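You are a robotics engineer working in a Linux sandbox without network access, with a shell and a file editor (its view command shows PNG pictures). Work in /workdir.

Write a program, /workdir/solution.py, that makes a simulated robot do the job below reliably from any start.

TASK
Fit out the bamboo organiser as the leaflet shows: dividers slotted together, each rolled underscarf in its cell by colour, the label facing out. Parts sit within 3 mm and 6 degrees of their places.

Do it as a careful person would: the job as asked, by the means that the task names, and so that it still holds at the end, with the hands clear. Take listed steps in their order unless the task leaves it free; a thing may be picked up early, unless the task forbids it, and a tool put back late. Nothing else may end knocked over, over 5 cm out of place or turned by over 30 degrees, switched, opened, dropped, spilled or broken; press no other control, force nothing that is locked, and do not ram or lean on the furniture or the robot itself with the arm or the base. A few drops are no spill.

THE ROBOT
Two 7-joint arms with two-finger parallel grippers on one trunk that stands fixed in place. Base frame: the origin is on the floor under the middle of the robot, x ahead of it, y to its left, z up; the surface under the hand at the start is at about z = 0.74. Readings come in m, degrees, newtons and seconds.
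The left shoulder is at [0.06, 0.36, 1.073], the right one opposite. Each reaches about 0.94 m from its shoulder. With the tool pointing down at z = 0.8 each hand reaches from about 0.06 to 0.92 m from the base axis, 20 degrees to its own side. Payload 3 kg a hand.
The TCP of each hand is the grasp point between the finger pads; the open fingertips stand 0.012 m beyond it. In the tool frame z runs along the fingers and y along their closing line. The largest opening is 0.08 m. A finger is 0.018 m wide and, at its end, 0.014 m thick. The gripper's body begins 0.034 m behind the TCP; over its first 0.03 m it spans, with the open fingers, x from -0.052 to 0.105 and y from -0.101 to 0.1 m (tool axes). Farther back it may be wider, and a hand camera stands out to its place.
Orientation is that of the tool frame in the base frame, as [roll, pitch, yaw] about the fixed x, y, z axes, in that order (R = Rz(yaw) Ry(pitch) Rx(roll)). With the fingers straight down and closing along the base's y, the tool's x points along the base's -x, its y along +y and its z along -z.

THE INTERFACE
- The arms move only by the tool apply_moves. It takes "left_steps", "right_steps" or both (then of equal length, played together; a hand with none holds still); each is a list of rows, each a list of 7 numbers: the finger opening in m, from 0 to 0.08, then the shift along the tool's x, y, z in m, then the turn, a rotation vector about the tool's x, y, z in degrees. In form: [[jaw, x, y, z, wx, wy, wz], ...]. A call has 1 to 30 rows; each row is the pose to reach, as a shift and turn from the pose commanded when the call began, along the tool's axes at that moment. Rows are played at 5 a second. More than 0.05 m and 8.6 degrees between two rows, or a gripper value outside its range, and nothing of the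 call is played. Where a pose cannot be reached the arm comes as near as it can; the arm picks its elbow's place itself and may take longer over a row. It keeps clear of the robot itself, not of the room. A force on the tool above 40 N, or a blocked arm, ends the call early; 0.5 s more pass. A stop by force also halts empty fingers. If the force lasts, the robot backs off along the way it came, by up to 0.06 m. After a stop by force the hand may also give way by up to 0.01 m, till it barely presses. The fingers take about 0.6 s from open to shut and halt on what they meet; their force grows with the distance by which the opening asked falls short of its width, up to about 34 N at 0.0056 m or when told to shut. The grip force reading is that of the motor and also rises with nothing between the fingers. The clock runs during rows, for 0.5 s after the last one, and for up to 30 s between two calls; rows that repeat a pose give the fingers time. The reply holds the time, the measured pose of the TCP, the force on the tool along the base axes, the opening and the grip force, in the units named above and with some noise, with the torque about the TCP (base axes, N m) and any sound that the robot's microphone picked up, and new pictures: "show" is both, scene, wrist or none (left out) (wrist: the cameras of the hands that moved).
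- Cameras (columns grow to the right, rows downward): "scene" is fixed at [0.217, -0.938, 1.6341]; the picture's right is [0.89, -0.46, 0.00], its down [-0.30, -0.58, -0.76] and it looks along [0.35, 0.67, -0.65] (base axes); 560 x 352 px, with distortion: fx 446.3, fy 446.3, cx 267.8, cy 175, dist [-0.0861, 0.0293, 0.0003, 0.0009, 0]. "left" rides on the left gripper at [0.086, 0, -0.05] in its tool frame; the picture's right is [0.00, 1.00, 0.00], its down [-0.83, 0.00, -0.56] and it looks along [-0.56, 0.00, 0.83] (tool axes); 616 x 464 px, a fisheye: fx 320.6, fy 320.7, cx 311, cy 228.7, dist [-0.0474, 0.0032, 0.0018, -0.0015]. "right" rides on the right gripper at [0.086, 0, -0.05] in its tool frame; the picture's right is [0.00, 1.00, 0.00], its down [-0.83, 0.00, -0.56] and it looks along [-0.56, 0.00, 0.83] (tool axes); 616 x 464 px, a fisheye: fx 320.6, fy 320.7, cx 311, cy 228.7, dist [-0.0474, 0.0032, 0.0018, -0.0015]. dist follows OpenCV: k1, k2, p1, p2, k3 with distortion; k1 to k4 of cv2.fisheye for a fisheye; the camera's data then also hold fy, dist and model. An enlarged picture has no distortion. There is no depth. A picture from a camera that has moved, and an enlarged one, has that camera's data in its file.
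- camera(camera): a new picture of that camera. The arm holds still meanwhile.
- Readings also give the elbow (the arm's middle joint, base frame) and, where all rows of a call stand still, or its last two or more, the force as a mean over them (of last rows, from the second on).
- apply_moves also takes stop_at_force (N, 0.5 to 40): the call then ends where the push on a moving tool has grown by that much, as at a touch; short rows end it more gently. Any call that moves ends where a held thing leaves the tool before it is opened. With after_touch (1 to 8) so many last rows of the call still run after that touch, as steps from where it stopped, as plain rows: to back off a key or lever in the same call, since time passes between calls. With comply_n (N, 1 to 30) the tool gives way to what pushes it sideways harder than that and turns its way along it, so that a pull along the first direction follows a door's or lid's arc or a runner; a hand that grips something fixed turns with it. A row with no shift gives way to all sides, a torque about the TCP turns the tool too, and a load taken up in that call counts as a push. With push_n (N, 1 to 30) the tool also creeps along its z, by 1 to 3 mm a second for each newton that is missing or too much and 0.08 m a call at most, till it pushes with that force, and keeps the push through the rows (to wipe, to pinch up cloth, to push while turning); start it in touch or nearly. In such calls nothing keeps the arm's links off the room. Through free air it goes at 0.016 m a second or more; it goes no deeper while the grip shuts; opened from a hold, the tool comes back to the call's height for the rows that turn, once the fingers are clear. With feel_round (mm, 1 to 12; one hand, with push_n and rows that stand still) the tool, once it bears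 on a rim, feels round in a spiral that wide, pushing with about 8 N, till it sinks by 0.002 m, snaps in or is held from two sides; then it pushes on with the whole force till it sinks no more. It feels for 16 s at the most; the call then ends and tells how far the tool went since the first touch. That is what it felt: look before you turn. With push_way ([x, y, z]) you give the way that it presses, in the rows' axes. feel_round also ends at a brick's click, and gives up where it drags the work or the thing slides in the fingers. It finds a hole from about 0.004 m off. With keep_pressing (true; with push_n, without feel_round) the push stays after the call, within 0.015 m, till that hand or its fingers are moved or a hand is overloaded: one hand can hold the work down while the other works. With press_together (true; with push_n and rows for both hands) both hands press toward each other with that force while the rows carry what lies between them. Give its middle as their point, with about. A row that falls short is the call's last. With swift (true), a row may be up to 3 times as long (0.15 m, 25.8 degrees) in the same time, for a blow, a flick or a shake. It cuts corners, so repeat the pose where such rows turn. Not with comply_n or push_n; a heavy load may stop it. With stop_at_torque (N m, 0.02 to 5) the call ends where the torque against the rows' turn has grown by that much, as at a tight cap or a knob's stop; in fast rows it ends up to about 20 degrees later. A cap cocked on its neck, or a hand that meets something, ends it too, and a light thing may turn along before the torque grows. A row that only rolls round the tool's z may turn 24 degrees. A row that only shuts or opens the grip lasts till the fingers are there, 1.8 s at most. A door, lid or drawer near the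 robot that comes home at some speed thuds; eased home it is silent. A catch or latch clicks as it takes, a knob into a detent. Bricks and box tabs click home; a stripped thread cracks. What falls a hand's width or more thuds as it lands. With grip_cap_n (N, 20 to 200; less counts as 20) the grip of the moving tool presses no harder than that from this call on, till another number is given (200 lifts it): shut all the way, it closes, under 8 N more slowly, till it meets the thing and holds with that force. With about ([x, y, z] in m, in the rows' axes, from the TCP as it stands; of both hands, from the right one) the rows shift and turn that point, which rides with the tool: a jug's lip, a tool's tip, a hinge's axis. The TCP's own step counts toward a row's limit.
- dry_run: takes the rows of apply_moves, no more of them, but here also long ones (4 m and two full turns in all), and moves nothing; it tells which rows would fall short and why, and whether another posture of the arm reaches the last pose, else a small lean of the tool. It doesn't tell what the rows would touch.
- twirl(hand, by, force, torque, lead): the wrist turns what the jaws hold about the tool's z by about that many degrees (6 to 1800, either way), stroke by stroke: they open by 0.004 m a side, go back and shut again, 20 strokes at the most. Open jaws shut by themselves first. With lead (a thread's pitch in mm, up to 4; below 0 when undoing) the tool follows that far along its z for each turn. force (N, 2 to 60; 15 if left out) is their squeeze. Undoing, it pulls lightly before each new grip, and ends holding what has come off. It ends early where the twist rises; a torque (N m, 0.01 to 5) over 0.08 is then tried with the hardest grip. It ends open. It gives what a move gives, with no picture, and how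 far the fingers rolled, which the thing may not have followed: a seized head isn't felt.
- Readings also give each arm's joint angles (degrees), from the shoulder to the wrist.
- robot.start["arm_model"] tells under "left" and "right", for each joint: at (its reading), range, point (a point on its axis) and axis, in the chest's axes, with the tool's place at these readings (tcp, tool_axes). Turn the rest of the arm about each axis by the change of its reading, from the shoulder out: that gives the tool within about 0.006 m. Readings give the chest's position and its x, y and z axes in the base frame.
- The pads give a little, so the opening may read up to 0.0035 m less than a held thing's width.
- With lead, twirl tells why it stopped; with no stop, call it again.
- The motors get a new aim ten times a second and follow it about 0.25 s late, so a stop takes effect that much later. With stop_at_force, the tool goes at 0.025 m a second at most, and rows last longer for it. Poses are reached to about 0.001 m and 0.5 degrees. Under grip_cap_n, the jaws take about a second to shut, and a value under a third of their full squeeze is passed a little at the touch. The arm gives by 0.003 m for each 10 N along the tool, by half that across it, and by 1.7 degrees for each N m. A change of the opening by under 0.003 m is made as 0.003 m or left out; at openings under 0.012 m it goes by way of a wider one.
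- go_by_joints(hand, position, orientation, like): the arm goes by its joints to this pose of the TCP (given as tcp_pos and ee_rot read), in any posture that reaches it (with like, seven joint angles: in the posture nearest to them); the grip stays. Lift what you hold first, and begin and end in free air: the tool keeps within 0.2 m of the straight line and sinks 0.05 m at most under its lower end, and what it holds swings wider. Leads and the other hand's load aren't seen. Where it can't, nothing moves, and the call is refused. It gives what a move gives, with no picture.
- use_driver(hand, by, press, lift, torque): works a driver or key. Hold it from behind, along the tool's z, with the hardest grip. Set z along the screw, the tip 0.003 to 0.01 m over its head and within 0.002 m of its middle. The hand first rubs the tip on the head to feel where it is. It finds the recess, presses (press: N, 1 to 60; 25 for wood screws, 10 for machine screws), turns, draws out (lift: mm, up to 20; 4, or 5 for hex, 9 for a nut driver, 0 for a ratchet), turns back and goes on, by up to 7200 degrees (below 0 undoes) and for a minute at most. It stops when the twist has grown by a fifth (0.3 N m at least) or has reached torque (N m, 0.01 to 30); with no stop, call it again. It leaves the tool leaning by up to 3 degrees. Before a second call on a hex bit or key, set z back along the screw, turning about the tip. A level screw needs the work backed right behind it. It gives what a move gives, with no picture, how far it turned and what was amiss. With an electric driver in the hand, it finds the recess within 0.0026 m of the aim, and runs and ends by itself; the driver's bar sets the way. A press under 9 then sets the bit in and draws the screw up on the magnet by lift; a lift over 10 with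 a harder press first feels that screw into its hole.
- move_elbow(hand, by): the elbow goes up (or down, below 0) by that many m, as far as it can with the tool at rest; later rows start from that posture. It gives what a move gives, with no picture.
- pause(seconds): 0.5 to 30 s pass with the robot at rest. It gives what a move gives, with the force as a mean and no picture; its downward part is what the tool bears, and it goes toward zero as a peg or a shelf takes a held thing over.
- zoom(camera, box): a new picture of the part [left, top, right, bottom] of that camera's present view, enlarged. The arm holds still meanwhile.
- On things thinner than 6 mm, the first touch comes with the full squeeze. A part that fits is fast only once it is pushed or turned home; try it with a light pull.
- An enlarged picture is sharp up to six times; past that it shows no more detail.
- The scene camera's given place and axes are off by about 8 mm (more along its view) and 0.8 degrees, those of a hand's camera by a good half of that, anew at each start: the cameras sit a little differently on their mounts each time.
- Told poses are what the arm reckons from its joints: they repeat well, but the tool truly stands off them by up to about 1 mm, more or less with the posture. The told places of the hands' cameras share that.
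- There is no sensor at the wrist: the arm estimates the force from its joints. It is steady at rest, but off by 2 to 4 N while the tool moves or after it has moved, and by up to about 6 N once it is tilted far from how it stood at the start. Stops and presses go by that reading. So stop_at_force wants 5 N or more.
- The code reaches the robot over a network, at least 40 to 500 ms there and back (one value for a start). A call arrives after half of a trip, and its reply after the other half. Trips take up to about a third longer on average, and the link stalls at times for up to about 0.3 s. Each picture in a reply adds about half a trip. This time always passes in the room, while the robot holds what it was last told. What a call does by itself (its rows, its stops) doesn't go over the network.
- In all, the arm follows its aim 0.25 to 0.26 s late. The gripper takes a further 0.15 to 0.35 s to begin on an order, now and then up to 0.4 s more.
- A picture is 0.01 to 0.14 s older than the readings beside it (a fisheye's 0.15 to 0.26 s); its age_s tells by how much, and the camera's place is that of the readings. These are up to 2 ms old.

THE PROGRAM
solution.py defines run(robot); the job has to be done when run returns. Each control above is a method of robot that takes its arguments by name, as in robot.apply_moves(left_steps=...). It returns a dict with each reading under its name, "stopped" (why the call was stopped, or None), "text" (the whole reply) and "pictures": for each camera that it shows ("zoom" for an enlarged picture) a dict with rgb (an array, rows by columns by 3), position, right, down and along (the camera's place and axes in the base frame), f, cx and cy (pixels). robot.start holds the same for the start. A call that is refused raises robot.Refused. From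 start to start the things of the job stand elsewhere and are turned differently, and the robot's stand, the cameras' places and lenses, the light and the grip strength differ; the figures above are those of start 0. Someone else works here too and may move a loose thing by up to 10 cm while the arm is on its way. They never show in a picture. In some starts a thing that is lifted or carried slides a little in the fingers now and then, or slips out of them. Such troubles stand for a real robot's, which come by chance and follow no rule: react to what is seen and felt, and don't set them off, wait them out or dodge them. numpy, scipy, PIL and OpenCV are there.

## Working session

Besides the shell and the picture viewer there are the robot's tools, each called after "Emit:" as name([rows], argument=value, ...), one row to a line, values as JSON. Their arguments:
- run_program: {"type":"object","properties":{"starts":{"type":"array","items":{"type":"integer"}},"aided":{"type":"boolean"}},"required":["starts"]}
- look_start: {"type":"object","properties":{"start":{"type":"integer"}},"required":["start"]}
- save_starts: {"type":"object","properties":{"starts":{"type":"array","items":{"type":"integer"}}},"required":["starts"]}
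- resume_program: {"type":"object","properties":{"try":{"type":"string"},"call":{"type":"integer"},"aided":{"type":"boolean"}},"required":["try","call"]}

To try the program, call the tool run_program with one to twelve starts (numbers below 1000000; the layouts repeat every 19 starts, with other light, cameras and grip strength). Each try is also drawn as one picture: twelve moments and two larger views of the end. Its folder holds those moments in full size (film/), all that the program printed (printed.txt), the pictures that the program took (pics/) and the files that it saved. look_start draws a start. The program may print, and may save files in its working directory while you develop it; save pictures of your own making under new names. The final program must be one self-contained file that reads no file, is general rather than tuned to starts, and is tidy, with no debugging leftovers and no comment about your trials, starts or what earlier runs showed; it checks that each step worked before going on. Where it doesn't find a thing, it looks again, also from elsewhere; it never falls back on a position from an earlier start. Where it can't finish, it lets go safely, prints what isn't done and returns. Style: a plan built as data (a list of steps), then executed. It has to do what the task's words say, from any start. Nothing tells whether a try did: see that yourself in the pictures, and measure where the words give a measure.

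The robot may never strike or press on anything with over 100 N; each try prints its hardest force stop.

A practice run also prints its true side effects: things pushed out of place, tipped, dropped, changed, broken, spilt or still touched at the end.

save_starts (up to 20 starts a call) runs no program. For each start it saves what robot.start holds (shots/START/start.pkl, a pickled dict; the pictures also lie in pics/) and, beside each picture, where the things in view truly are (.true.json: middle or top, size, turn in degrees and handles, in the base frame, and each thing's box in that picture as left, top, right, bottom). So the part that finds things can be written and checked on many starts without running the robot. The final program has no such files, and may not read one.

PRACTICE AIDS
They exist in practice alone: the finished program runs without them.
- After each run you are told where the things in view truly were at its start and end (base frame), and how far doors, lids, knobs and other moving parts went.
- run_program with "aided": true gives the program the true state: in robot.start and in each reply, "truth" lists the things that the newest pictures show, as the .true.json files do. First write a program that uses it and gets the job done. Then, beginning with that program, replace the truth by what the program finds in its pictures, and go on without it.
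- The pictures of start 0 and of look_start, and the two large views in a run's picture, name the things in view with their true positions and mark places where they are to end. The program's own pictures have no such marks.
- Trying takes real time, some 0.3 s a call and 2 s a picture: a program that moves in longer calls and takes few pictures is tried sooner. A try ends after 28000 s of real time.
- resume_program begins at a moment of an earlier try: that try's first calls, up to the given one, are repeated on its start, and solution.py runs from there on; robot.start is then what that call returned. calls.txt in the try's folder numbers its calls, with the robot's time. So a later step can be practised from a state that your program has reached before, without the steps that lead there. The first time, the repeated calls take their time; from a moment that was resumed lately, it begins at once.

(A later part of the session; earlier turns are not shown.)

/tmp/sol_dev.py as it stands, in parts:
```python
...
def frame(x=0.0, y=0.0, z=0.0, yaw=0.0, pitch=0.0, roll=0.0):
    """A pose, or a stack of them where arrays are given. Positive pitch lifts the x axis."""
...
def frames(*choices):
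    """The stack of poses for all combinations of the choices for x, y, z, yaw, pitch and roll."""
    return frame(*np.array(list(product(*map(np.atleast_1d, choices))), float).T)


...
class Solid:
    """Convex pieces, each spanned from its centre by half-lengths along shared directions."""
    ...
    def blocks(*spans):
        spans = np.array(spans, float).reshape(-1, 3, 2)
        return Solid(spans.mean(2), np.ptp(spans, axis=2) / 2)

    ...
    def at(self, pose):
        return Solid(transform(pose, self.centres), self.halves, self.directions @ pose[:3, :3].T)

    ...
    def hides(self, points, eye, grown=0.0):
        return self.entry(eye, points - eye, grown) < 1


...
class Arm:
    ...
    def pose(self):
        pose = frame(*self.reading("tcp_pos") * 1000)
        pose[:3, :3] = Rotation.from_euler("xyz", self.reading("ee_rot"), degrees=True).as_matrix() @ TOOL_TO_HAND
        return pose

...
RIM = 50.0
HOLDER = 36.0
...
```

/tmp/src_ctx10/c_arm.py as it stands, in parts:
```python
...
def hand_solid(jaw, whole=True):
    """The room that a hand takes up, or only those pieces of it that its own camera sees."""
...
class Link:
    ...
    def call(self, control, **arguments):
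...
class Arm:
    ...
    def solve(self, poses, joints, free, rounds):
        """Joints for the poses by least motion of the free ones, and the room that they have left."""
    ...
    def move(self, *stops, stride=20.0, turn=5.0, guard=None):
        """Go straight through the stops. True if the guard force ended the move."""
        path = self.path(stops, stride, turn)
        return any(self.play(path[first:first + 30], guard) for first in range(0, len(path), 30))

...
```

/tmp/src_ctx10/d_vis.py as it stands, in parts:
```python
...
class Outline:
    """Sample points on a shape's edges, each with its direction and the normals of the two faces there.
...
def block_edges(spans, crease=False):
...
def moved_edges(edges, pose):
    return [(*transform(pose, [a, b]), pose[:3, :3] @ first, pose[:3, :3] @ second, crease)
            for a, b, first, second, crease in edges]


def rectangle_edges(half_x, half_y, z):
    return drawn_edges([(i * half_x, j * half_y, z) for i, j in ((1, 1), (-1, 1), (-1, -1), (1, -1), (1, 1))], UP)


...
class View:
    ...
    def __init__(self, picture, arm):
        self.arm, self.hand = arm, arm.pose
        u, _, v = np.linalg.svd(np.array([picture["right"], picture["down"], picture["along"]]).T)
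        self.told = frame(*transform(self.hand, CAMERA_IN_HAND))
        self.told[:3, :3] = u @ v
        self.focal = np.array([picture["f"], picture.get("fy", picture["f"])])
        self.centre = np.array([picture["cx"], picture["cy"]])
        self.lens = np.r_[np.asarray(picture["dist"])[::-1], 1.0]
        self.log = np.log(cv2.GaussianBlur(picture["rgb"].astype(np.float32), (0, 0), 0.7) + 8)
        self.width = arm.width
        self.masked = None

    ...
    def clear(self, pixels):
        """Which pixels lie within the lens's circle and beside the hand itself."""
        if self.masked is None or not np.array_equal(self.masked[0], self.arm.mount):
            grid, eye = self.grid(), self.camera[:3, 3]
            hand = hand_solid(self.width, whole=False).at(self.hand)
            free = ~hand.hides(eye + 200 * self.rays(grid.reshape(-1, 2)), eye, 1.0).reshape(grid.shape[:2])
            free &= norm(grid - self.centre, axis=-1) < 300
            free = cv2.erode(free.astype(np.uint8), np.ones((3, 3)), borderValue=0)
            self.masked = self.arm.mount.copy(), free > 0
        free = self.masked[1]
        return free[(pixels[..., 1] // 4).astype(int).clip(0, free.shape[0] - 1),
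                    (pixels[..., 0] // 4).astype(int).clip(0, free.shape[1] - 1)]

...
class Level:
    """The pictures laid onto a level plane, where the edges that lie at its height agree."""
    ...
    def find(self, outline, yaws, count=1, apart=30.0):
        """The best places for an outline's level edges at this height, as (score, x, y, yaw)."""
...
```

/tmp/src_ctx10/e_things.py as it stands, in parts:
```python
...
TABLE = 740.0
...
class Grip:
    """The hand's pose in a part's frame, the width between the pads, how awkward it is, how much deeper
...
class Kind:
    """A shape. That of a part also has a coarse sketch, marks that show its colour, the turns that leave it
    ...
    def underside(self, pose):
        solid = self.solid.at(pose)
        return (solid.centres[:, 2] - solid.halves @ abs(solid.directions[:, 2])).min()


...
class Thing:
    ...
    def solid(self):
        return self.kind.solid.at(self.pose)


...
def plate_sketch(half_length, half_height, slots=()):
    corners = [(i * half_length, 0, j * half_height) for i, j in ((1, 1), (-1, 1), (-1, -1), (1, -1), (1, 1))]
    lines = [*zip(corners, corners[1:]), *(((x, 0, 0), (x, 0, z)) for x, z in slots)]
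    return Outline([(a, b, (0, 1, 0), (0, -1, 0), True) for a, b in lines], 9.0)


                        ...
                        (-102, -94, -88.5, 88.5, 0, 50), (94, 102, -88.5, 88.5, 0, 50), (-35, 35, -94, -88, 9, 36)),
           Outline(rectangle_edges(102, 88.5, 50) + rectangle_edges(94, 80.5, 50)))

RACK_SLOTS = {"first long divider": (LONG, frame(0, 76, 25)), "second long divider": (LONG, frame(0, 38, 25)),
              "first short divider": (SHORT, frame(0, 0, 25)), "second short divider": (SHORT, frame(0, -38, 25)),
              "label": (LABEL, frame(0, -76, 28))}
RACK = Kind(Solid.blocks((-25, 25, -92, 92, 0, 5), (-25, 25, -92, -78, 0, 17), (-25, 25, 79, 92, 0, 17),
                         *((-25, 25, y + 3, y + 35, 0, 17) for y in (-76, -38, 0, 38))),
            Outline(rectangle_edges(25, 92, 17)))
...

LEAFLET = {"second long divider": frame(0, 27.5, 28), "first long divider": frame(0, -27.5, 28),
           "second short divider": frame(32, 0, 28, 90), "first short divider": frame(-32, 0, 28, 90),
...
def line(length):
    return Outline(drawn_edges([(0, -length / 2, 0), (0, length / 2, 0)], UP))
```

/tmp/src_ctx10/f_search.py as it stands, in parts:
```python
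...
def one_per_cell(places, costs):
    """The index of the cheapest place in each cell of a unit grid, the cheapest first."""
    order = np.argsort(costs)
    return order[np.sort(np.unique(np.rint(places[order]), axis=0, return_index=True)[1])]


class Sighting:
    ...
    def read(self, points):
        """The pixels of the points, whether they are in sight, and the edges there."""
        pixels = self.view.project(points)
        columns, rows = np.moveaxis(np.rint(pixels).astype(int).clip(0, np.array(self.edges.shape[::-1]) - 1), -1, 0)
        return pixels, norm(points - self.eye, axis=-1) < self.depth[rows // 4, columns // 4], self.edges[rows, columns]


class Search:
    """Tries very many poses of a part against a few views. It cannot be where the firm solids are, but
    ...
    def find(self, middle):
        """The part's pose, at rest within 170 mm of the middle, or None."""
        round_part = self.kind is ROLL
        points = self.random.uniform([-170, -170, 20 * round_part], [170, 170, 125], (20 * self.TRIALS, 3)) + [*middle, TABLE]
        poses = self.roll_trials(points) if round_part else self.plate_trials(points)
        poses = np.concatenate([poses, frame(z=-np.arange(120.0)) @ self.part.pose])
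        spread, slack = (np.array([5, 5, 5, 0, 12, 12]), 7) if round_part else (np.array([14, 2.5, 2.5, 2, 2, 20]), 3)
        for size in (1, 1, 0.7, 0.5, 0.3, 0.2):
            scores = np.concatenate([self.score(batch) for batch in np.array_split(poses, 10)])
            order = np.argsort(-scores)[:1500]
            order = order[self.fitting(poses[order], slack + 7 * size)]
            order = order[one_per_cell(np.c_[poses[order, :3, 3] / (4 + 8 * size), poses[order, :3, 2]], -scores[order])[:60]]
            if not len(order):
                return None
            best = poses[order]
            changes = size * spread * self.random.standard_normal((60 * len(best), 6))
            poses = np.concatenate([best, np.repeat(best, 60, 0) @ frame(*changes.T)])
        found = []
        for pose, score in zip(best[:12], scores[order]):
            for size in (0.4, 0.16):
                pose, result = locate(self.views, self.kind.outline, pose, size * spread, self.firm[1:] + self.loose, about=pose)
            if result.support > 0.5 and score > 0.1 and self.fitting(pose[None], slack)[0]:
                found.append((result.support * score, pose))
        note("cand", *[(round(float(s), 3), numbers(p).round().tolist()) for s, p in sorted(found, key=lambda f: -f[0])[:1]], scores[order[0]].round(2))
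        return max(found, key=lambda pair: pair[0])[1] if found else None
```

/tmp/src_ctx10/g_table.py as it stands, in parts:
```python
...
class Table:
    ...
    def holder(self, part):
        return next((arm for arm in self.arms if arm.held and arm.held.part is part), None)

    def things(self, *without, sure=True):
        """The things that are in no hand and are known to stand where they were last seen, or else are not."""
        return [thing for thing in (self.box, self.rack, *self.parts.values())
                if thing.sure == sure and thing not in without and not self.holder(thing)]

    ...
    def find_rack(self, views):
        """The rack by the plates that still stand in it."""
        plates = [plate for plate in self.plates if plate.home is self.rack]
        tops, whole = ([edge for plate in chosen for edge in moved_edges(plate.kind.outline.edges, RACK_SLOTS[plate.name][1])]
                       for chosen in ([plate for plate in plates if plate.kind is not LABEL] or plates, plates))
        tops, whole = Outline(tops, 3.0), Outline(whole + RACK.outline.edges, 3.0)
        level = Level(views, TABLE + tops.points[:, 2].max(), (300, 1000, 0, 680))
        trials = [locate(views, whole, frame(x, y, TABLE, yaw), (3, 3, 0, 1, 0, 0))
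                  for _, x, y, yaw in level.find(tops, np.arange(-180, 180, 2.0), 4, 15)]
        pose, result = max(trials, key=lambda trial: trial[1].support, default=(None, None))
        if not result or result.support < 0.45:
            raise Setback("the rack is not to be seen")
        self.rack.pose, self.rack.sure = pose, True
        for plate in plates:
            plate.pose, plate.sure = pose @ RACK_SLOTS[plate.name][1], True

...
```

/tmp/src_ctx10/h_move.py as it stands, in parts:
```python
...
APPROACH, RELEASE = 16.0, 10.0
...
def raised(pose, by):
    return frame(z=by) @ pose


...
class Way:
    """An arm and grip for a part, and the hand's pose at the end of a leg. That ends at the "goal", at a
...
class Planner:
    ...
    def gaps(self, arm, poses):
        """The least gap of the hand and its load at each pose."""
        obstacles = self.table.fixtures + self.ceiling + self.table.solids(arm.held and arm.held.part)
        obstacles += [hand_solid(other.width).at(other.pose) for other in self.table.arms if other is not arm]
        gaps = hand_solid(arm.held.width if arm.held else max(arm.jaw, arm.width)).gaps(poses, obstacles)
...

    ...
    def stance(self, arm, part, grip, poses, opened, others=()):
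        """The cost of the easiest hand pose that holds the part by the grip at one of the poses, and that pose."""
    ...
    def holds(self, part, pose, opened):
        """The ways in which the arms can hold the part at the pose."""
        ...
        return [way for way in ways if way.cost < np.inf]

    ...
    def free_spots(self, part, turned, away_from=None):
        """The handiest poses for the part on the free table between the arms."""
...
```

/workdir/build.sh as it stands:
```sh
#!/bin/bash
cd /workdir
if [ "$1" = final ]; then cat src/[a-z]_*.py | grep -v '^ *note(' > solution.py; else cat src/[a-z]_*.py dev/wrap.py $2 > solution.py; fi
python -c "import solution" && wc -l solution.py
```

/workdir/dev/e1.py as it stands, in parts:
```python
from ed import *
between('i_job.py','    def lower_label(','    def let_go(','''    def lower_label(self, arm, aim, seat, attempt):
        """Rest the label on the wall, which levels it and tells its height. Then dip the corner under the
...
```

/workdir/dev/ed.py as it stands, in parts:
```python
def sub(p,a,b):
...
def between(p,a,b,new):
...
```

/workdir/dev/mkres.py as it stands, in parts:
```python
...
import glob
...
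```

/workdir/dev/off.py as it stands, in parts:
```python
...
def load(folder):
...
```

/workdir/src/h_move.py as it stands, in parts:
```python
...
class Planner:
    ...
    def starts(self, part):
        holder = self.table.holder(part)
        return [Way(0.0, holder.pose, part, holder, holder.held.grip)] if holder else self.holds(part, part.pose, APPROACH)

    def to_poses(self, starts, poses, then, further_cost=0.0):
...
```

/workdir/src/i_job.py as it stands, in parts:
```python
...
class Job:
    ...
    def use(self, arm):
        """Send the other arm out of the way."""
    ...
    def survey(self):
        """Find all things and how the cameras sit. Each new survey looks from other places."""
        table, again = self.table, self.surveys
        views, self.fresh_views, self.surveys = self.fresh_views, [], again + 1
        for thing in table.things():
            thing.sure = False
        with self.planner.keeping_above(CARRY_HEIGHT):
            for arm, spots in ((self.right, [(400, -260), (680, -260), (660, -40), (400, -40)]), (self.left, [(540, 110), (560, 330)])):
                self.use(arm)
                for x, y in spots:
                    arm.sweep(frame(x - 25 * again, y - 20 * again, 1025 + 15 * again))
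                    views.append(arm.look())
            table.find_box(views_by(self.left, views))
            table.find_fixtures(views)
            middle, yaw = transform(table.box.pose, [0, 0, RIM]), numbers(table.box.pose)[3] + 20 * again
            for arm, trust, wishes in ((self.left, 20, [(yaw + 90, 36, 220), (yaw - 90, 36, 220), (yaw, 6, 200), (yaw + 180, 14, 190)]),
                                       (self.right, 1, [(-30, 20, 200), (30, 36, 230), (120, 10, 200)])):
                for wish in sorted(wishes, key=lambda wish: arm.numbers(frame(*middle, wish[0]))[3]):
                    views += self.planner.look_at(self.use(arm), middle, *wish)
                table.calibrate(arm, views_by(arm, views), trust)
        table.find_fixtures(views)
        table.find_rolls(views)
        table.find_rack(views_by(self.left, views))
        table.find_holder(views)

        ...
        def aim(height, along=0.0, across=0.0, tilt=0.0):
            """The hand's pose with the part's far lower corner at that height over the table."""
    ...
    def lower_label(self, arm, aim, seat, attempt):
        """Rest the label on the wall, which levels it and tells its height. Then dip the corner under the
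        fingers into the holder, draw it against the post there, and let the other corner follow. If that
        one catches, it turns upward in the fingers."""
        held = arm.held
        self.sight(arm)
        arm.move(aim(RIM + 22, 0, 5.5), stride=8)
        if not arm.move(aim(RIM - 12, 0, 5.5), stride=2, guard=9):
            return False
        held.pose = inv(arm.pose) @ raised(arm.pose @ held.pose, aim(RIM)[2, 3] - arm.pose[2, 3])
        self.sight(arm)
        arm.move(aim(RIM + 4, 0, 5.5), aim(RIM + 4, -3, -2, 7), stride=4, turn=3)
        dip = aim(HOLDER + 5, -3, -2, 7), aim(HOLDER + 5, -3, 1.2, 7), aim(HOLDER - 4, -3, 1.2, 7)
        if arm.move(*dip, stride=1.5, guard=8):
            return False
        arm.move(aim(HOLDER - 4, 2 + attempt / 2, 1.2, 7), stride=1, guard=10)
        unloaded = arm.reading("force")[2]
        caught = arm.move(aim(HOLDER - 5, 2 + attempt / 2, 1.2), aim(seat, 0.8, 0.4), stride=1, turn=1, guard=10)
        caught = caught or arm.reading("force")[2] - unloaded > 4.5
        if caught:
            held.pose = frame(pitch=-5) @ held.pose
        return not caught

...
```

```bash
cd /workdir/dev; PYTHONPATH=. python - <<'EOF'
from ed import *
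sub('i_job.py','''        if caught:
            held.pose''','''        if caught and arm.pose[2, 3] < aim(HOLDER - 6)[2, 3]:
            held.pose''')
sub('i_job.py','aim(RIM - 12, 0, 5.5), stride=2, guard=9)','aim(RIM - 12, 0, 5.5), stride=2, guard=9 + attempt)')
EOF
cat > /tmp/catch.py <<'EOF'
_ll=Job.lower_label
def _bad(self,arm,aim,seat,attempt):
    a=aim if attempt else (lambda h,along=0.0,across=0.0,tilt=0.0: aim(h,min(along,-3) if h<45 else along,across,tilt))
    return _ll(self,arm,a,seat,attempt)
Job.lower_label=_bad
EOF
cd ..; python dev/mkres.py 036_start111 231 /tmp/catch.py
```

```text
1727 solution.py
```

Emit:
resume_program(try="036_start111", call=231, aided=true)

```text
start 111: the program ran to its end; ended at 593 s after 35 calls; force stops 0; side effects: none; picture: runs/038_start111/film.png
truly, at the start (base frame, m): bamboo organiser middle [0.685, 0.165, 0.765], turned 25.0 degrees; long divider middle [0.727, 0.513, 0.765], turned -18.0 degrees; short divider middle [0.704, 0.441, 0.765], turned -18.0 degrees; long divider middle [0.716, 0.477, 0.765], turned -18.0 degrees; short divider middle [0.692, 0.404, 0.765], turned -18.0 degrees; label card middle [0.681, 0.368, 0.768], turned -18.0 degrees; rolled underscarf middle [0.771, -0.113, 0.774], turned 76.0 degrees; rolled underscarf middle [0.851, -0.227, 0.774], turned 129.0 degrees; rolled underscarf middle [0.623, -0.054, 0.774], turned -71.0 degrees; rolled underscarf middle [0.855, -0.06, 0.774], turned 142.0 degrees; rolled underscarf middle [0.575, -0.225, 0.774], turned -152.0 degrees; rolled underscarf middle [0.864, 0.046, 0.774], turned 92.0 degrees; rolled underscarf middle [0.496, -0.03, 0.774], turned -126.0 degrees; rolled underscarf middle [0.684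, -0.135, 0.774], turned 108.0 degrees; rolled underscarf middle [0.756, -0.032, 0.774], turned -94.0 degrees; short arm middle [0.624, -0.315, 0.754], turned 0.0 degrees
truly, at the end (base frame, m): bamboo organiser middle [0.689, 0.164, 0.765], turned 25.0 degrees; long divider middle [0.7, 0.142, 0.768], turned 25.0 degrees; short divider middle [0.659, 0.154, 0.768], turned -65.0 degrees; long divider middle [0.676, 0.192, 0.768], turned 25.0 degrees; short divider middle [0.716, 0.181, 0.768], turned -65.0 degrees; label card middle [0.726, 0.085, 0.775], turned 25.0 degrees; rolled underscarf middle [0.653, 0.088, 0.782], turned 161.0 degrees; rolled underscarf middle [0.711, 0.116, 0.782], turned -166.0 degrees; rolled underscarf middle [0.768, 0.144, 0.782], turned -46.0 degrees; rolled underscarf middle [0.631, 0.138, 0.782], turned -130.0 degrees; rolled underscarf middle [0.687, 0.168, 0.782], turned -127.0 degrees; rolled underscarf middle [0.745, 0.195, 0.782], turned -93.0 degrees; rolled underscarf middle [0.606, 0.189, 0.782], turned -96.0 degrees; rolled underscarf middle [0.664, 0.215, 0.782], turned 123.0 degrees; rolled underscarf middle [0.721, 0.244, 0.782], turned -58.0 degrees
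#35 All parts are seen to sit in their places.
#35 cpu 2 real 54
```

```bash
cd /workdir/dev; python - <<'EOF'
import pickle,numpy as np
L=pickle.load(open('/workdir/runs/038_start111/log.pkl','rb'))
for i,(n,kw,r,st) in enumerate(L[:24]):
    t=[t for t in r.get('truth',[]) if 'label' in t['name']]
    print(i,n,kw.get('stop_at_force'),r['left_tcp_pos'],r['left_ee_rot'],r['left_force'],bool(r.get('stopped')),[(x['centre'],x['tilt']) for x in t] if r.get('pictures') else '')
EOF
cd ..; python dev/mkres.py 036_start111 273
```

```text
0 start None [0.7516, 0.0963, 0.8806] [180.0, -0.1, -155.0] [-1.1, -0.5, -0.1] False 
1 apply_moves None [0.7535, 0.0972, 0.8794] [179.7, -0.3, -154.5] [-1.4, -0.5, -0.2] False 
2 apply_moves None [0.7534, 0.0974, 0.8791] [179.7, -0.3, -154.5] [-1.6, -0.3, -0.2] False [([0.727, 0.085, 0.855], 0)]
3 apply_moves None [0.7507, 0.1019, 0.8588] [179.7, -0.3, -154.5] [-0.5, -1.1, 0.7] False 
4 apply_moves 9 [0.749, 0.1003, 0.8371] [179.9, -0.2, -154.2] [0.3, -0.3, 0.3] True 
5 apply_moves None [0.749, 0.1003, 0.8371] [179.9, -0.2, -154.2] [0.1, -0.4, 0.3] False [([0.723, 0.088, 0.813], 0)]
6 apply_moves None [0.7549, 0.0966, 0.8407] [180.0, -7.1, -154.3] [0.1, 0.1, -0.8] False 
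7 apply_moves 8 [0.7555, 0.0992, 0.8188] [179.7, -7.2, -154.6] [-0.3, -1.7, 0.1] False 
8 apply_moves 10 [0.7548, 0.0991, 0.8189] [179.8, -7.2, -154.6] [0.7, -3.0, -0.2] False 
9 apply_moves 10 [0.7517, 0.0978, 0.8181] [179.9, -0.5, -153.9] [4.0, -0.7, 6.8] False 
10 apply_moves None [0.7494, 0.0964, 0.8744] [179.7, -0.3, -154.0] [0.9, -0.8, -1.1] False 
11 apply_moves None [0.7494, 0.0964, 0.8743] [179.7, -0.3, -154.0] [0.6, -0.9, -1.2] False [([0.722, 0.083, 0.853], 5)]
12 apply_moves None [0.7501, 0.1019, 0.8592] [179.7, -0.3, -154.5] [-0.1, -1.1, -0.1] False 
13 apply_moves 10 [0.7509, 0.1015, 0.8376] [-179.9, -0.1, -154.5] [-0.2, -1.1, -0.8] True 
14 apply_moves None [0.7501, 0.1016, 0.8378] [-179.9, 0.0, -154.5] [-0.5, -1.1, -1.3] False [([0.723, 0.089, 0.814], 1)]
15 apply_moves None [0.7556, 0.096, 0.8417] [179.6, -7.3, -154.6] [-0.2, -0.7, -1.0] False 
16 apply_moves 8 [0.7554, 0.0987, 0.8181] [179.6, -7.2, -154.5] [0.1, -1.0, -0.5] False 
17 apply_moves 10 [0.7593, 0.1013, 0.8201] [-180.0, -7.0, -154.6] [0.3, -1.1, -1.5] False 
18 apply_moves 10 [0.7535, 0.0969, 0.8129] [179.5, -0.3, -154.5] [-0.6, -1.1, -1.2] False 
19 apply_moves None [0.7535, 0.0968, 0.813] [179.5, -0.3, -154.5] [-0.8, -1.1, -1.1] False 
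20 apply_moves None [0.753, 0.097, 0.8638] [179.5, -0.3, -154.5] [0.0, 0.0, -0.9] False 
21 apply_moves None [0.7532, 0.097, 0.8638] [179.5, -0.3, -154.5] [-0.1, -0.1, -1.0] False [([0.726, 0.085, 0.775], 0)]
22 apply_moves None [0.7278, 0.0901, 0.8803] [179.3, 6.3, 17.9] [0.1, -0.4, 0.7] False 
23 go_by_joints None [0.7275, 0.0897, 0.8804] [179.3, 6.3, 17.8] [-0.2, -0.5, -0.2] False 
1722 solution.py
```

Emit:
resume_program(try="036_start111", call=273, aided=true)

```text
start 111: the program ran to its end; ended at 622 s after 9 calls; force stops 0; side effects: none; picture: runs/039_start111/film.png
truly, at the start (base frame, m): bamboo organiser middle [0.685, 0.165, 0.765], turned 25.0 degrees; long divider middle [0.727, 0.513, 0.765], turned -18.0 degrees; short divider middle [0.704, 0.441, 0.765], turned -18.0 degrees; long divider middle [0.716, 0.477, 0.765], turned -18.0 degrees; short divider middle [0.692, 0.404, 0.765], turned -18.0 degrees; label card middle [0.681, 0.368, 0.768], turned -18.0 degrees; rolled underscarf middle [0.771, -0.113, 0.774], turned 76.0 degrees; rolled underscarf middle [0.851, -0.227, 0.774], turned 129.0 degrees; rolled underscarf middle [0.623, -0.054, 0.774], turned -71.0 degrees; rolled underscarf middle [0.855, -0.06, 0.774], turned 142.0 degrees; rolled underscarf middle [0.575, -0.225, 0.774], turned -152.0 degrees; rolled underscarf middle [0.864, 0.046, 0.774], turned 92.0 degrees; rolled underscarf middle [0.496, -0.03, 0.774], turned -126.0 degrees; rolled underscarf middle [0.684, -0.135, 0.774], turned 108.0 degrees; rolled underscarf middle [0.756, -0.032, 0.774], turned -94.0 degrees; short arm middle [0.624, -0.315, 0.754], turned 0.0 degrees
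truly, at the end (base frame, m): bamboo organiser middle [0.69, 0.167, 0.765], turned 26.0 degrees; long divider middle [0.701, 0.145, 0.768], turned 26.0 degrees; short divider middle [0.66, 0.155, 0.768], turned -64.0 degrees; long divider middle [0.677, 0.194, 0.768], turned 26.0 degrees; short divider middle [0.717, 0.183, 0.768], turned -64.0 degrees; label card middle [0.515, 0.027, 0.741], turned 26.0 degrees; rolled underscarf middle [0.655, 0.09, 0.782], turned 162.0 degrees; rolled underscarf middle [0.713, 0.118, 0.782], turned -165.0 degrees; rolled underscarf middle [0.769, 0.147, 0.782], turned -46.0 degrees; rolled underscarf middle [0.632, 0.139, 0.782], turned -129.0 degrees; rolled underscarf middle [0.687, 0.17, 0.782], turned -126.0 degrees; rolled underscarf middle [0.746, 0.198, 0.782], turned -92.0 degrees; rolled underscarf middle [0.607, 0.19, 0.782], turned -95.0 degrees; rolled underscarf middle [0.664, 0.217, 0.782], turned 124.0 degrees; rolled underscarf middle [0.721, 0.247, 0.782], turned -57.0 degrees
#0 fit the label: neither hand can bring the label to its place
#1 fit the label: neither hand can bring the label to its place
#1 fit the label: neither hand can bring the label to its place
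#1 fit the label: neither hand can bring the label to its place
#1 fit the label: neither hand can bring the label to its place
#1 fit the label: neither hand can bring the label to its place
#9 Not done: fit the label; inspect the organiser; clear the hands
#9 cpu 1 real 11
```

```bash
cd /workdir; grep -n '.\{121,\}' src/*.py | grep -v 'note('
```

```text
src/c_arm.py:92:            step = (slopes @ np.linalg.solve(np.swapaxes(slopes, 1, 2) @ slopes + 30 * np.eye(6), error[..., None]))[..., 0]
src/c_arm.py:181:        reply = self.link.call("apply_moves", **{f"{self.side}_steps": [[self.jaw / 1000, 0, 0, 0, 0, 0, 0]]}, **options)
src/d_vis.py:57:        edges += [(a + shoulder, b + shoulder, out, unit(out + UP), crease), (a - shoulder, b - shoulder, out, unit(out - UP), False),
src/d_vis.py:85:        return points[..., :2] * (angle * np.polyval(self.lens, angle ** 2) / across)[..., None] * self.focal + self.centre
src/d_vis.py:118:            seen[near] = ~hand_solid(self.width, whole=False).at(self.hand).hides(points[near], self.camera[:3, 3], -0.6)
src/d_vis.py:136:        return 2 * norm(gaussian_filter1d(strips, 1.0, axis=1, order=1) / gaussian_filter1d(strips, 10.0, axis=1), axis=2)
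src/d_vis.py:251:    result = fit(views, outline, lambda shift, view: inv(view.camera) @ about @ frame(*shift) @ rest, spread, solids, search)
src/d_vis.py:301:        return sorted(((float(best[i, j]), *self.points[i, j, :2], yaws[turn[i, j]]) for i, j in peaks), reverse=True)[:count]
src/e_things.py:81:    edges += [edge for edge in block_edges((5 - half, half - 5, -2, 2, -20, 18)) if edge[0][0] != edge[1][0] and edge[0][2] < 0]
src/e_things.py:89:    grips += [Grip(frame(roll=flip) @ frame(x, 0, 13, 0, pitch, askew) @ frame(z=5), 4, 12 + abs(askew) / 4, askew=askew)
src/e_things.py:98:LABEL = Kind(Solid.blocks((-30, 30, -0.75, 0.75, -23, 23)), Outline(block_edges((-30, 30, -0.75, 0.75, -23, 23), True), 2.0),
src/e_things.py:107:BOX = Kind(Solid.blocks((-102, 102, -88.5, 88.5, 0, 8), (-102, 102, -88.5, -80.5, 0, 50), (-102, 102, 80.5, 88.5, 0, 50),
src/e_things.py:135:              for y, row in ((55, ("green", "blue", "black")), (0, ("pink", "red", "purple")), (-55, ("white", "tan", "brown")))
src/f_search.py:65:            fits &= (self.kind.solid.gaps(poses, [solid]) > -slack) | (norm(poses[:, :3, 3] - solid.centres, axis=1) > 12)
src/f_search.py:71:        pitch = np.where(self.random.random(count) < 0.6, self.random.choice([0, 90], count), self.random.uniform(0, 90, count))
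src/f_search.py:76:        strengths = sum(seen * np.sqrt(abs(edges)) for _, seen, edges in (sighting.read(points) for sighting in self.sightings))
src/f_search.py:94:        points = self.random.uniform([-170, -170, 20 * round_part], [170, 170, 125], (20 * self.TRIALS, 3)) + [*middle, TABLE]
src/f_search.py:102:            order = order[one_per_cell(np.c_[poses[order, :3, 3] / (4 + 8 * size), poses[order, :3, 2]], -scores[order])[:60]]
src/f_search.py:111:                pose, result = locate(self.views, self.kind.outline, pose, size * spread, self.firm[1:] + self.loose, about=pose)
src/g_table.py:92:        feet = (frame(x, y, TABLE, yaw) for _, x, y, yaw in level.find(line(420), np.arange(-16.0, 17), 20, 40) if 700 < x < 1100)
src/g_table.py:109:        tops, whole = ([edge for plate in chosen for edge in moved_edges(plate.kind.outline.edges, RACK_SLOTS[plate.name][1])]
src/g_table.py:182:        part.sure = result.support > 0.45 and norm(error[:2]) < within and abs(error[2]) < 4.5 and abs(error[3:]).max() < 5
src/g_table.py:226:        pose = Search(thing, views, firm, [plate.solid for plate in self.things(thing) if plate in self.plates]).find(middle)
src/g_table.py:230:            pose = max(pose @ frames(0, 0, 0, (0, 180), 0, (0, 180)), key=lambda alike: (alike * thing.pose)[:3, :3].sum())
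src/h_move.py:47:            stops = [frame(-pull, 0, max(0, height - pose[2, 3])) @ pose for pose in (arm.pose, goal @ frame(z=back))] + [goal]
src/h_move.py:108:        return [Way(0.0, holder.pose, part, holder, holder.held.grip)] if holder else self.holds(part, part.pose, APPROACH)
src/h_move.py:118:        hands = (frames((520, 620), 0, 1000, 0, 0, lean)[:, None] @ frames(0, 0, 0, (0, 90, 180, 270), 0, 0)).reshape(-1, 4, 4)
src/h_move.py:123:                cost, _ = self.stance(end.arm, end.part, end.grip, (hand @ inv(start.grip.pose))[None], APPROACH, [giver])
src/h_move.py:135:        halfways = [Way(3 * DETOUR, None, part, arm, grip) for arm, grip in product(self.table.arms, part.kind.grips) if grip.deeper]
src/h_move.py:137:            if end.grip.rank == start.grip.rank + 1 and start.arm is not end.arm and start.cost + end.cost + 5 < best.cost:
src/i_job.py:31:            for arm, spots in ((self.right, [(400, -260), (680, -260), (660, -40), (400, -40)]), (self.left, [(540, 110), (560, 330)])):
src/i_job.py:39:            for arm, trust, wishes in ((self.left, 20, [(yaw + 90, 36, 220), (yaw - 90, 36, 220), (yaw, 6, 200), (yaw + 180, 14, 190)]),
src/i_job.py:304:                    cost, hand = self.planner.stance(arm, part, arm.held.grip, self.planner.free_spots(part, turned), RELEASE)
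src/i_job.py:309:                    arm.move(raised(arm.pose, TABLE - arm.held.part.kind.underside(arm.pose @ arm.held.pose)), stride=4, guard=8)
```

```bash
cd /workdir/dev; cat > e2.py <<'EOF'
from ed import *
sub('c_arm.py','''            step = (slopes @ np.linalg.solve(np.swapaxes(slopes, 1, 2) @ slopes + 30 * np.eye(6), error[..., None]))[..., 0]
''','''            damped = np.swapaxes(slopes, 1, 2) @ slopes + 30 * np.eye(6)
            step = (slopes @ np.linalg.solve(damped, error[..., None]))[..., 0]
''')
sub('c_arm.py','''        reply = self.link.call("apply_moves", **{f"{self.side}_steps": [[self.jaw / 1000, 0, 0, 0, 0, 0, 0]]}, **options)
''','''        options[f"{self.side}_steps"] = [[self.jaw / 1000, 0, 0, 0, 0, 0, 0]]
        reply = self.link.call("apply_moves", **options)
''')
sub('d_vis.py','''crease), (a - shoulder, b''','''crease),
                  (a - shoulder, b''')
sub('d_vis.py','''        return points[..., :2] * (angle * np.polyval(self.lens, angle ** 2) / across)[..., None] * self.focal + self.centre
''','''        radius = angle * np.polyval(self.lens, angle ** 2)
        return points[..., :2] * (radius / across)[..., None] * self.focal + self.centre
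''')
sub('d_vis.py','''        self.width = arm.width
''','''        self.gripper = hand_solid(arm.width, whole=False).at(self.hand)
''')
sub('d_vis.py','''            hand = hand_solid(self.width, whole=False).at(self.hand)
            free = ~hand.hides(''','''            free = ~self.gripper.hides(''')
sub('d_vis.py','~hand_solid(self.width, whole=False).at(self.hand).hides(','~self.gripper.hides(')
sub('d_vis.py','''        return 2 * norm(gaussian_filter1d(strips, 1.0, axis=1, order=1) / gaussian_filter1d(strips, 10.0, axis=1), axis=2)
''','''        slopes = gaussian_filter1d(strips, 1.0, axis=1, order=1)
        return 2 * norm(slopes / gaussian_filter1d(strips, 10.0, axis=1), axis=2)
''')
sub('d_vis.py','''@ rest, spread, solids, search)''','''@ rest,
                 spread, solids, search)''')
sub('d_vis.py','''        return sorted(((float(best[i, j]), *self.points[i, j, :2], yaws[turn[i, j]]) for i, j in peaks), reverse=True)[:count]
''','''        places = [(float(best[i, j]), *self.points[i, j, :2], yaws[turn[i, j]]) for i, j in peaks]
        return sorted(places, reverse=True)[:count]
''')
sub('e_things.py','''-20, 18)) if edge[0][0] != edge''','''-20, 18))
              if edge[0][0] != edge''')
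sub('e_things.py','''    grips += [Grip(frame(roll=flip) @ frame(x, 0, 13, 0, pitch, askew) @ frame(z=5), 4, 12 + abs(askew) / 4, askew=askew)
''','''    grips += [Grip(frame(roll=flip) @ frame(x, 0, 13, 0, pitch, askew) @ frame(z=5), 4, 12 + abs(askew) / 4, 0, askew)
''')
sub('e_things.py','''LABEL = Kind(Solid.blocks((-30, 30, -0.75, 0.75, -23, 23)), Outline(block_edges((-30, 30, -0.75, 0.75, -23, 23), True), 2.0),
             plate_sketch(30, 23), np.array(''','''LABEL_SPANS = (-30, 30, -0.75, 0.75, -23, 23)
LABEL = Kind(Solid.blocks(LABEL_SPANS), Outline(block_edges(LABEL_SPANS, True), 2.0), plate_sketch(30, 23),
             np.array(''')
sub('e_things.py','''(-102, 102, -88.5, -80.5, 0, 50), (-102, 102, 80.5, 88.5, 0, 50),
                        (-102, -94, -88.5, 88.5, 0, 50), (94, 102, -88.5, 88.5, 0, 50), (-35, 35, -94, -88, 9, 36)),''','''(-35, 35, -94, -88, 9, HOLDER),
                        (-102, 102, -88.5, -80.5, 0, RIM), (-102, 102, 80.5, 88.5, 0, RIM),
                        (-102, -94, -88.5, 88.5, 0, RIM), (94, 102, -88.5, 88.5, 0, RIM)),''')
sub('e_things.py','rectangle_edges(102, 88.5, 50) + rectangle_edges(94, 80.5, 50)','rectangle_edges(102, 88.5, RIM) + rectangle_edges(94, 80.5, RIM)')
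sub('e_things.py','''LEAFLET = {"second''','''CELLS = {55: ("green", "blue", "black"), 0: ("pink", "red", "purple"), -55: ("white", "tan", "brown")}
LEAFLET = {"second''')
sub('e_things.py','''
              for y, row in ((55, ("green", "blue", "black")), (0, ("pink", "red", "purple")), (-55, ("white", "tan", "brown")))
              for x, colour''',''' for y, row in CELLS.items() for x, colour''')
sub('f_search.py','''            fits &= (self.kind.solid.gaps(poses, [solid]) > -slack) | (norm(poses[:, :3, 3] - solid.centres, axis=1) > 12)
''','''            distinct = norm(poses[:, :3, 3] - solid.centres, axis=1) > 12
            fits &= distinct | (self.kind.solid.gaps(poses, [solid]) > -slack)
''')
sub('f_search.py','''        pitch = np.where(self.random.random(count) < 0.6, self.random.choice([0, 90], count), self.random.uniform(0, 90, count))
''','''        square = self.random.random(count) < 0.6
        pitch = np.where(square, self.random.choice([0, 90], count), self.random.uniform(0, 90, count))
''')
sub('f_search.py','''        strengths = sum(seen * np.sqrt(abs(edges)) for _, seen, edges in (sighting.read(points) for sighting in self.sightings))
''','''        readings = (sighting.read(points) for sighting in self.sightings)
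        strengths = sum(seen * np.sqrt(abs(edges)) for _, seen, edges in readings)
''')
sub('f_search.py','''        points = self.random.uniform([-170, -170, 20 * round_part], [170, 170, 125], (20 * self.TRIALS, 3)) + [*middle, TABLE]
''','''        points = self.random.uniform([-170, -170, 20 * round_part], [170, 170, 125], (20 * self.TRIALS, 3))
        points += [*middle, TABLE]
''')
sub('f_search.py','''            order = order[one_per_cell(np.c_[poses[order, :3, 3] / (4 + 8 * size), poses[order, :3, 2]], -scores[order])[:60]]
''','''            places = np.c_[poses[order, :3, 3] / (4 + 8 * size), poses[order, :3, 2]]
            order = order[one_per_cell(places, -scores[order])[:60]]
''')
sub('f_search.py','''        found = []
''','''        found, screens = [], self.firm[1:] + self.loose
''')
sub('f_search.py','size * spread, self.firm[1:] + self.loose, about','size * spread, screens, about')
sub('g_table.py','''        feet = (frame(x, y, TABLE, yaw) for _, x, y, yaw in level.find(line(420), np.arange(-16.0, 17), 20, 40) if 700 < x < 1100)
''','''        lines = level.find(line(420), np.arange(-16.0, 17), 20, 40)
        feet = (frame(x, y, TABLE, yaw) for _, x, y, yaw in lines if 700 < x < 1100)
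''')
between('g_table.py','        plates = [plate for plate in self.plates if plate.home is self.rack]','        level = Level(views, TABLE + tops','''        def edges(chosen):
            return [edge for plate in chosen for edge in moved_edges(plate.kind.outline.edges, RACK_SLOTS[plate.name][1])]

        plates = [plate for plate in self.plates if plate.home is self.rack]
        tops = Outline(edges([plate for plate in plates if plate.kind is not LABEL] or plates), 3.0)
        whole = Outline(edges(plates) + RACK.outline.edges, 3.0)
''')
sub('g_table.py','''            return [edge for plate in chosen for edge in moved_edges(plate.kind.outline.edges, RACK_SLOTS[plate.name][1])]
''','''            return sum((moved_edges(plate.kind.outline.edges, RACK_SLOTS[plate.name][1]) for plate in chosen), [])
''')
sub('g_table.py','''        part.sure = result.support > 0.45 and norm(error[:2]) < within and abs(error[2]) < 4.5 and abs(error[3:]).max() < 5
''','''        in_place = norm(error[:2]) < within and abs(error[2]) < 4.5 and abs(error[3:]).max() < 5
        part.sure = in_place and result.support > 0.45
''')
sub('g_table.py','''        pose = Search(thing, views, firm, [plate.solid for plate in self.things(thing) if plate in self.plates]).find(middle)
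''','''        loose = [plate.solid for plate in self.things(thing) if plate in self.plates]
        pose = Search(thing, views, firm, loose).find(middle)
''')
sub('g_table.py','''            pose = max(pose @ frames(0, 0, 0, (0, 180), 0, (0, 180)), key=lambda alike: (alike * thing.pose)[:3, :3].sum())
''','''            look_alikes = pose @ frames(0, 0, 0, (0, 180), 0, (0, 180))
            pose = max(look_alikes, key=lambda alike: (alike * thing.pose)[:3, :3].sum())
''')
sub('h_move.py','''            stops = [frame(-pull, 0, max(0, height - pose[2, 3])) @ pose for pose in (arm.pose, goal @ frame(z=back))] + [goal]
''','''            ends = arm.pose, goal @ frame(z=back)
            stops = [frame(-pull, 0, max(0, height - pose[2, 3])) @ pose for pose in ends] + [goal]
''')
sub('h_move.py','''        holder = self.table.holder(part)
        return [Way(0.0, holder.pose, part, holder, holder.held.grip)] if holder else self.holds(part, part.pose, APPROACH)
''','''        if holder := self.table.holder(part):
            return [Way(0.0, holder.pose, part, holder, holder.held.grip)]
        return self.holds(part, part.pose, APPROACH)
''')
sub('h_move.py','''        hands = (frames((520, 620), 0, 1000, 0, 0, lean)[:, None] @ frames(0, 0, 0, (0, 90, 180, 270), 0, 0)).reshape(-1, 4, 4)
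''','''        hands = np.concatenate(frames((520, 620), 0, 1000, 0, 0, lean)[:, None] @ frame(yaw=(0, 90, 180, 270)))
''')
sub('h_move.py','''                cost, _ = self.stance(end.arm, end.part, end.grip, (hand @ inv(start.grip.pose))[None], APPROACH, [giver])
''','''                offered = hand @ inv(start.grip.pose)
                cost, _ = self.stance(end.arm, end.part, end.grip, offered[None], APPROACH, [giver])
''')
sub('h_move.py','''arm, grip) for arm, grip in product(self.table.arms, part.kind.grips) if grip.deeper]''','''arm, grip)
                    for arm, grip in product(self.table.arms, part.kind.grips) if grip.deeper]''')
sub('h_move.py','''            if end.grip.rank == start.grip.rank + 1 and start.arm is not end.arm and start.cost + end.cost + 5 < best.cost:
''','''            rights_it = end.grip.rank == start.grip.rank + 1 and start.arm is not end.arm
            if rights_it and start.cost + end.cost + 5 < best.cost:
''')
between('i_job.py','            for arm, spots in ((self.right','                self.use(arm)\n','''            for arm, spots in ((self.right, [(400, -260), (680, -260), (660, -40), (400, -40)]),
                               (self.left, [(540, 110), (560, 330)])):
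''')
between('i_job.py','            for arm, trust, wishes in','                for wish in sorted','''            from_left = [(yaw + 90, 36, 220), (yaw - 90, 36, 220), (yaw, 6, 200), (yaw + 180, 14, 190)]
            from_right = [(-30, 20, 200), (30, 36, 230), (120, 10, 200)]
            for arm, trust, wishes in ((self.left, 20, from_left), (self.right, 1, from_right)):
''')
sub('i_job.py','''                    cost, hand = self.planner.stance(arm, part, arm.held.grip, self.planner.free_spots(part, turned), RELEASE)
''','''                    spots = self.planner.free_spots(part, turned)
                    cost, hand = self.planner.stance(arm, part, arm.held.grip, spots, RELEASE)
''')
sub('i_job.py','''                    arm.move(raised(arm.pose, TABLE - arm.held.part.kind.underside(arm.pose @ arm.held.pose)), stride=4, guard=8)
''','''                    height = arm.held.part.kind.underside(arm.pose @ arm.held.pose) - TABLE
                    arm.move(raised(arm.pose, -height), stride=4, guard=8)
''')
EOF
PYTHONPATH=. python e2.py; cd ..; grep -n '.\{121,\}' src/*.py | grep -v 'note('; grep -n "\.width" src/d_vis.py src/f_search.py src/g_table.py; ./build.sh dev; cd dev; timeout 500 python sim.py 2>&1 | tail -5 | cut -c1-200
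```

```text
src/d_vis.py:75:        self.gripper = hand_solid(arm.width, whole=False).at(self.hand)
1748 solution.py
54 L L L L L L L10 R20 L L-30 v L R R10 L L calls 171 gj 3 elbow -212 10
56 L L L L L R R R R R R R R L calls 160 gj 1 elbow -153 8
52 L L L L R20 R10 R L R R L R L L calls 163 gj 2 elbow -229 9
53 L L L L R R R R L R R-15 R L L calls 164 gj 3 elbow -170 9
55 L L L L R R R20 R R L R R L L calls 162 gj 1 elbow -149 8
```

```bash
cd /workdir; ls shots | tr '\n' ' '; ls runs | tr '\n' ' '; du -sh runs; df -h . | tail -1
```

```text
0 1 10 11 12 13 14 15 16 17 18 2 3 4 5 6 7 8 9 002_start0 003_start0 004_start0 005_start0 006_start1 006_start11 006_start3 006_start9 007_start20 007_start22 007_start25 007_start28 007_start30 007_start31 007_start32 007_start33 007_start34 007_start37 008_start0 009_start38 009_start42 010_start38 010_start39 010_start40 011_start41 011_start43 011_start44 011_start45 011_start46 011_start47 011_start48 011_start49 011_start50 011_start51 011_start54 011_start56 012_start0 012_start3 013_start0 013_start2 013_start3 013_start4 014_start1 014_start10 014_start11 014_start5 014_start6 014_start7 014_start8 014_start9 015_start1 015_start12 015_start13 015_start14 015_start15 015_start16 015_start17 015_start18 015_start20 015_start22 015_start7 015_start9 016_start57 016_start59 016_start60 016_start62 016_start63 016_start64 016_start66 016_start67 016_start71 016_start72 017_start76 017_start77 017_start78 017_start79 017_start80 017_start81 017_start82 017_start83 018_start84 018_start85 018_start86 018_start87 018_start88 018_start89 019_start84 020_start90 020_start91 020_start92 020_start93 020_start94 020_start95 021_start91 022_start91 023_start91 024_start91 025_start91 026_start94 027_start95 028_start95 029_start95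 030_start94 031_start100 031_start101 031_start96 031_start97 031_start98 031_start99 032_start98 033_start101 034_start97 035_start102 035_start103 035_start104 035_start105 035_start106 035_start107 035_start108 035_start109 035_start110 035_start111 036_start102 036_start105 036_start111 037_start111 038_start111 039_start111 6.8G	runs
/dev/vda        252G  8.6G   73G  11% /
```

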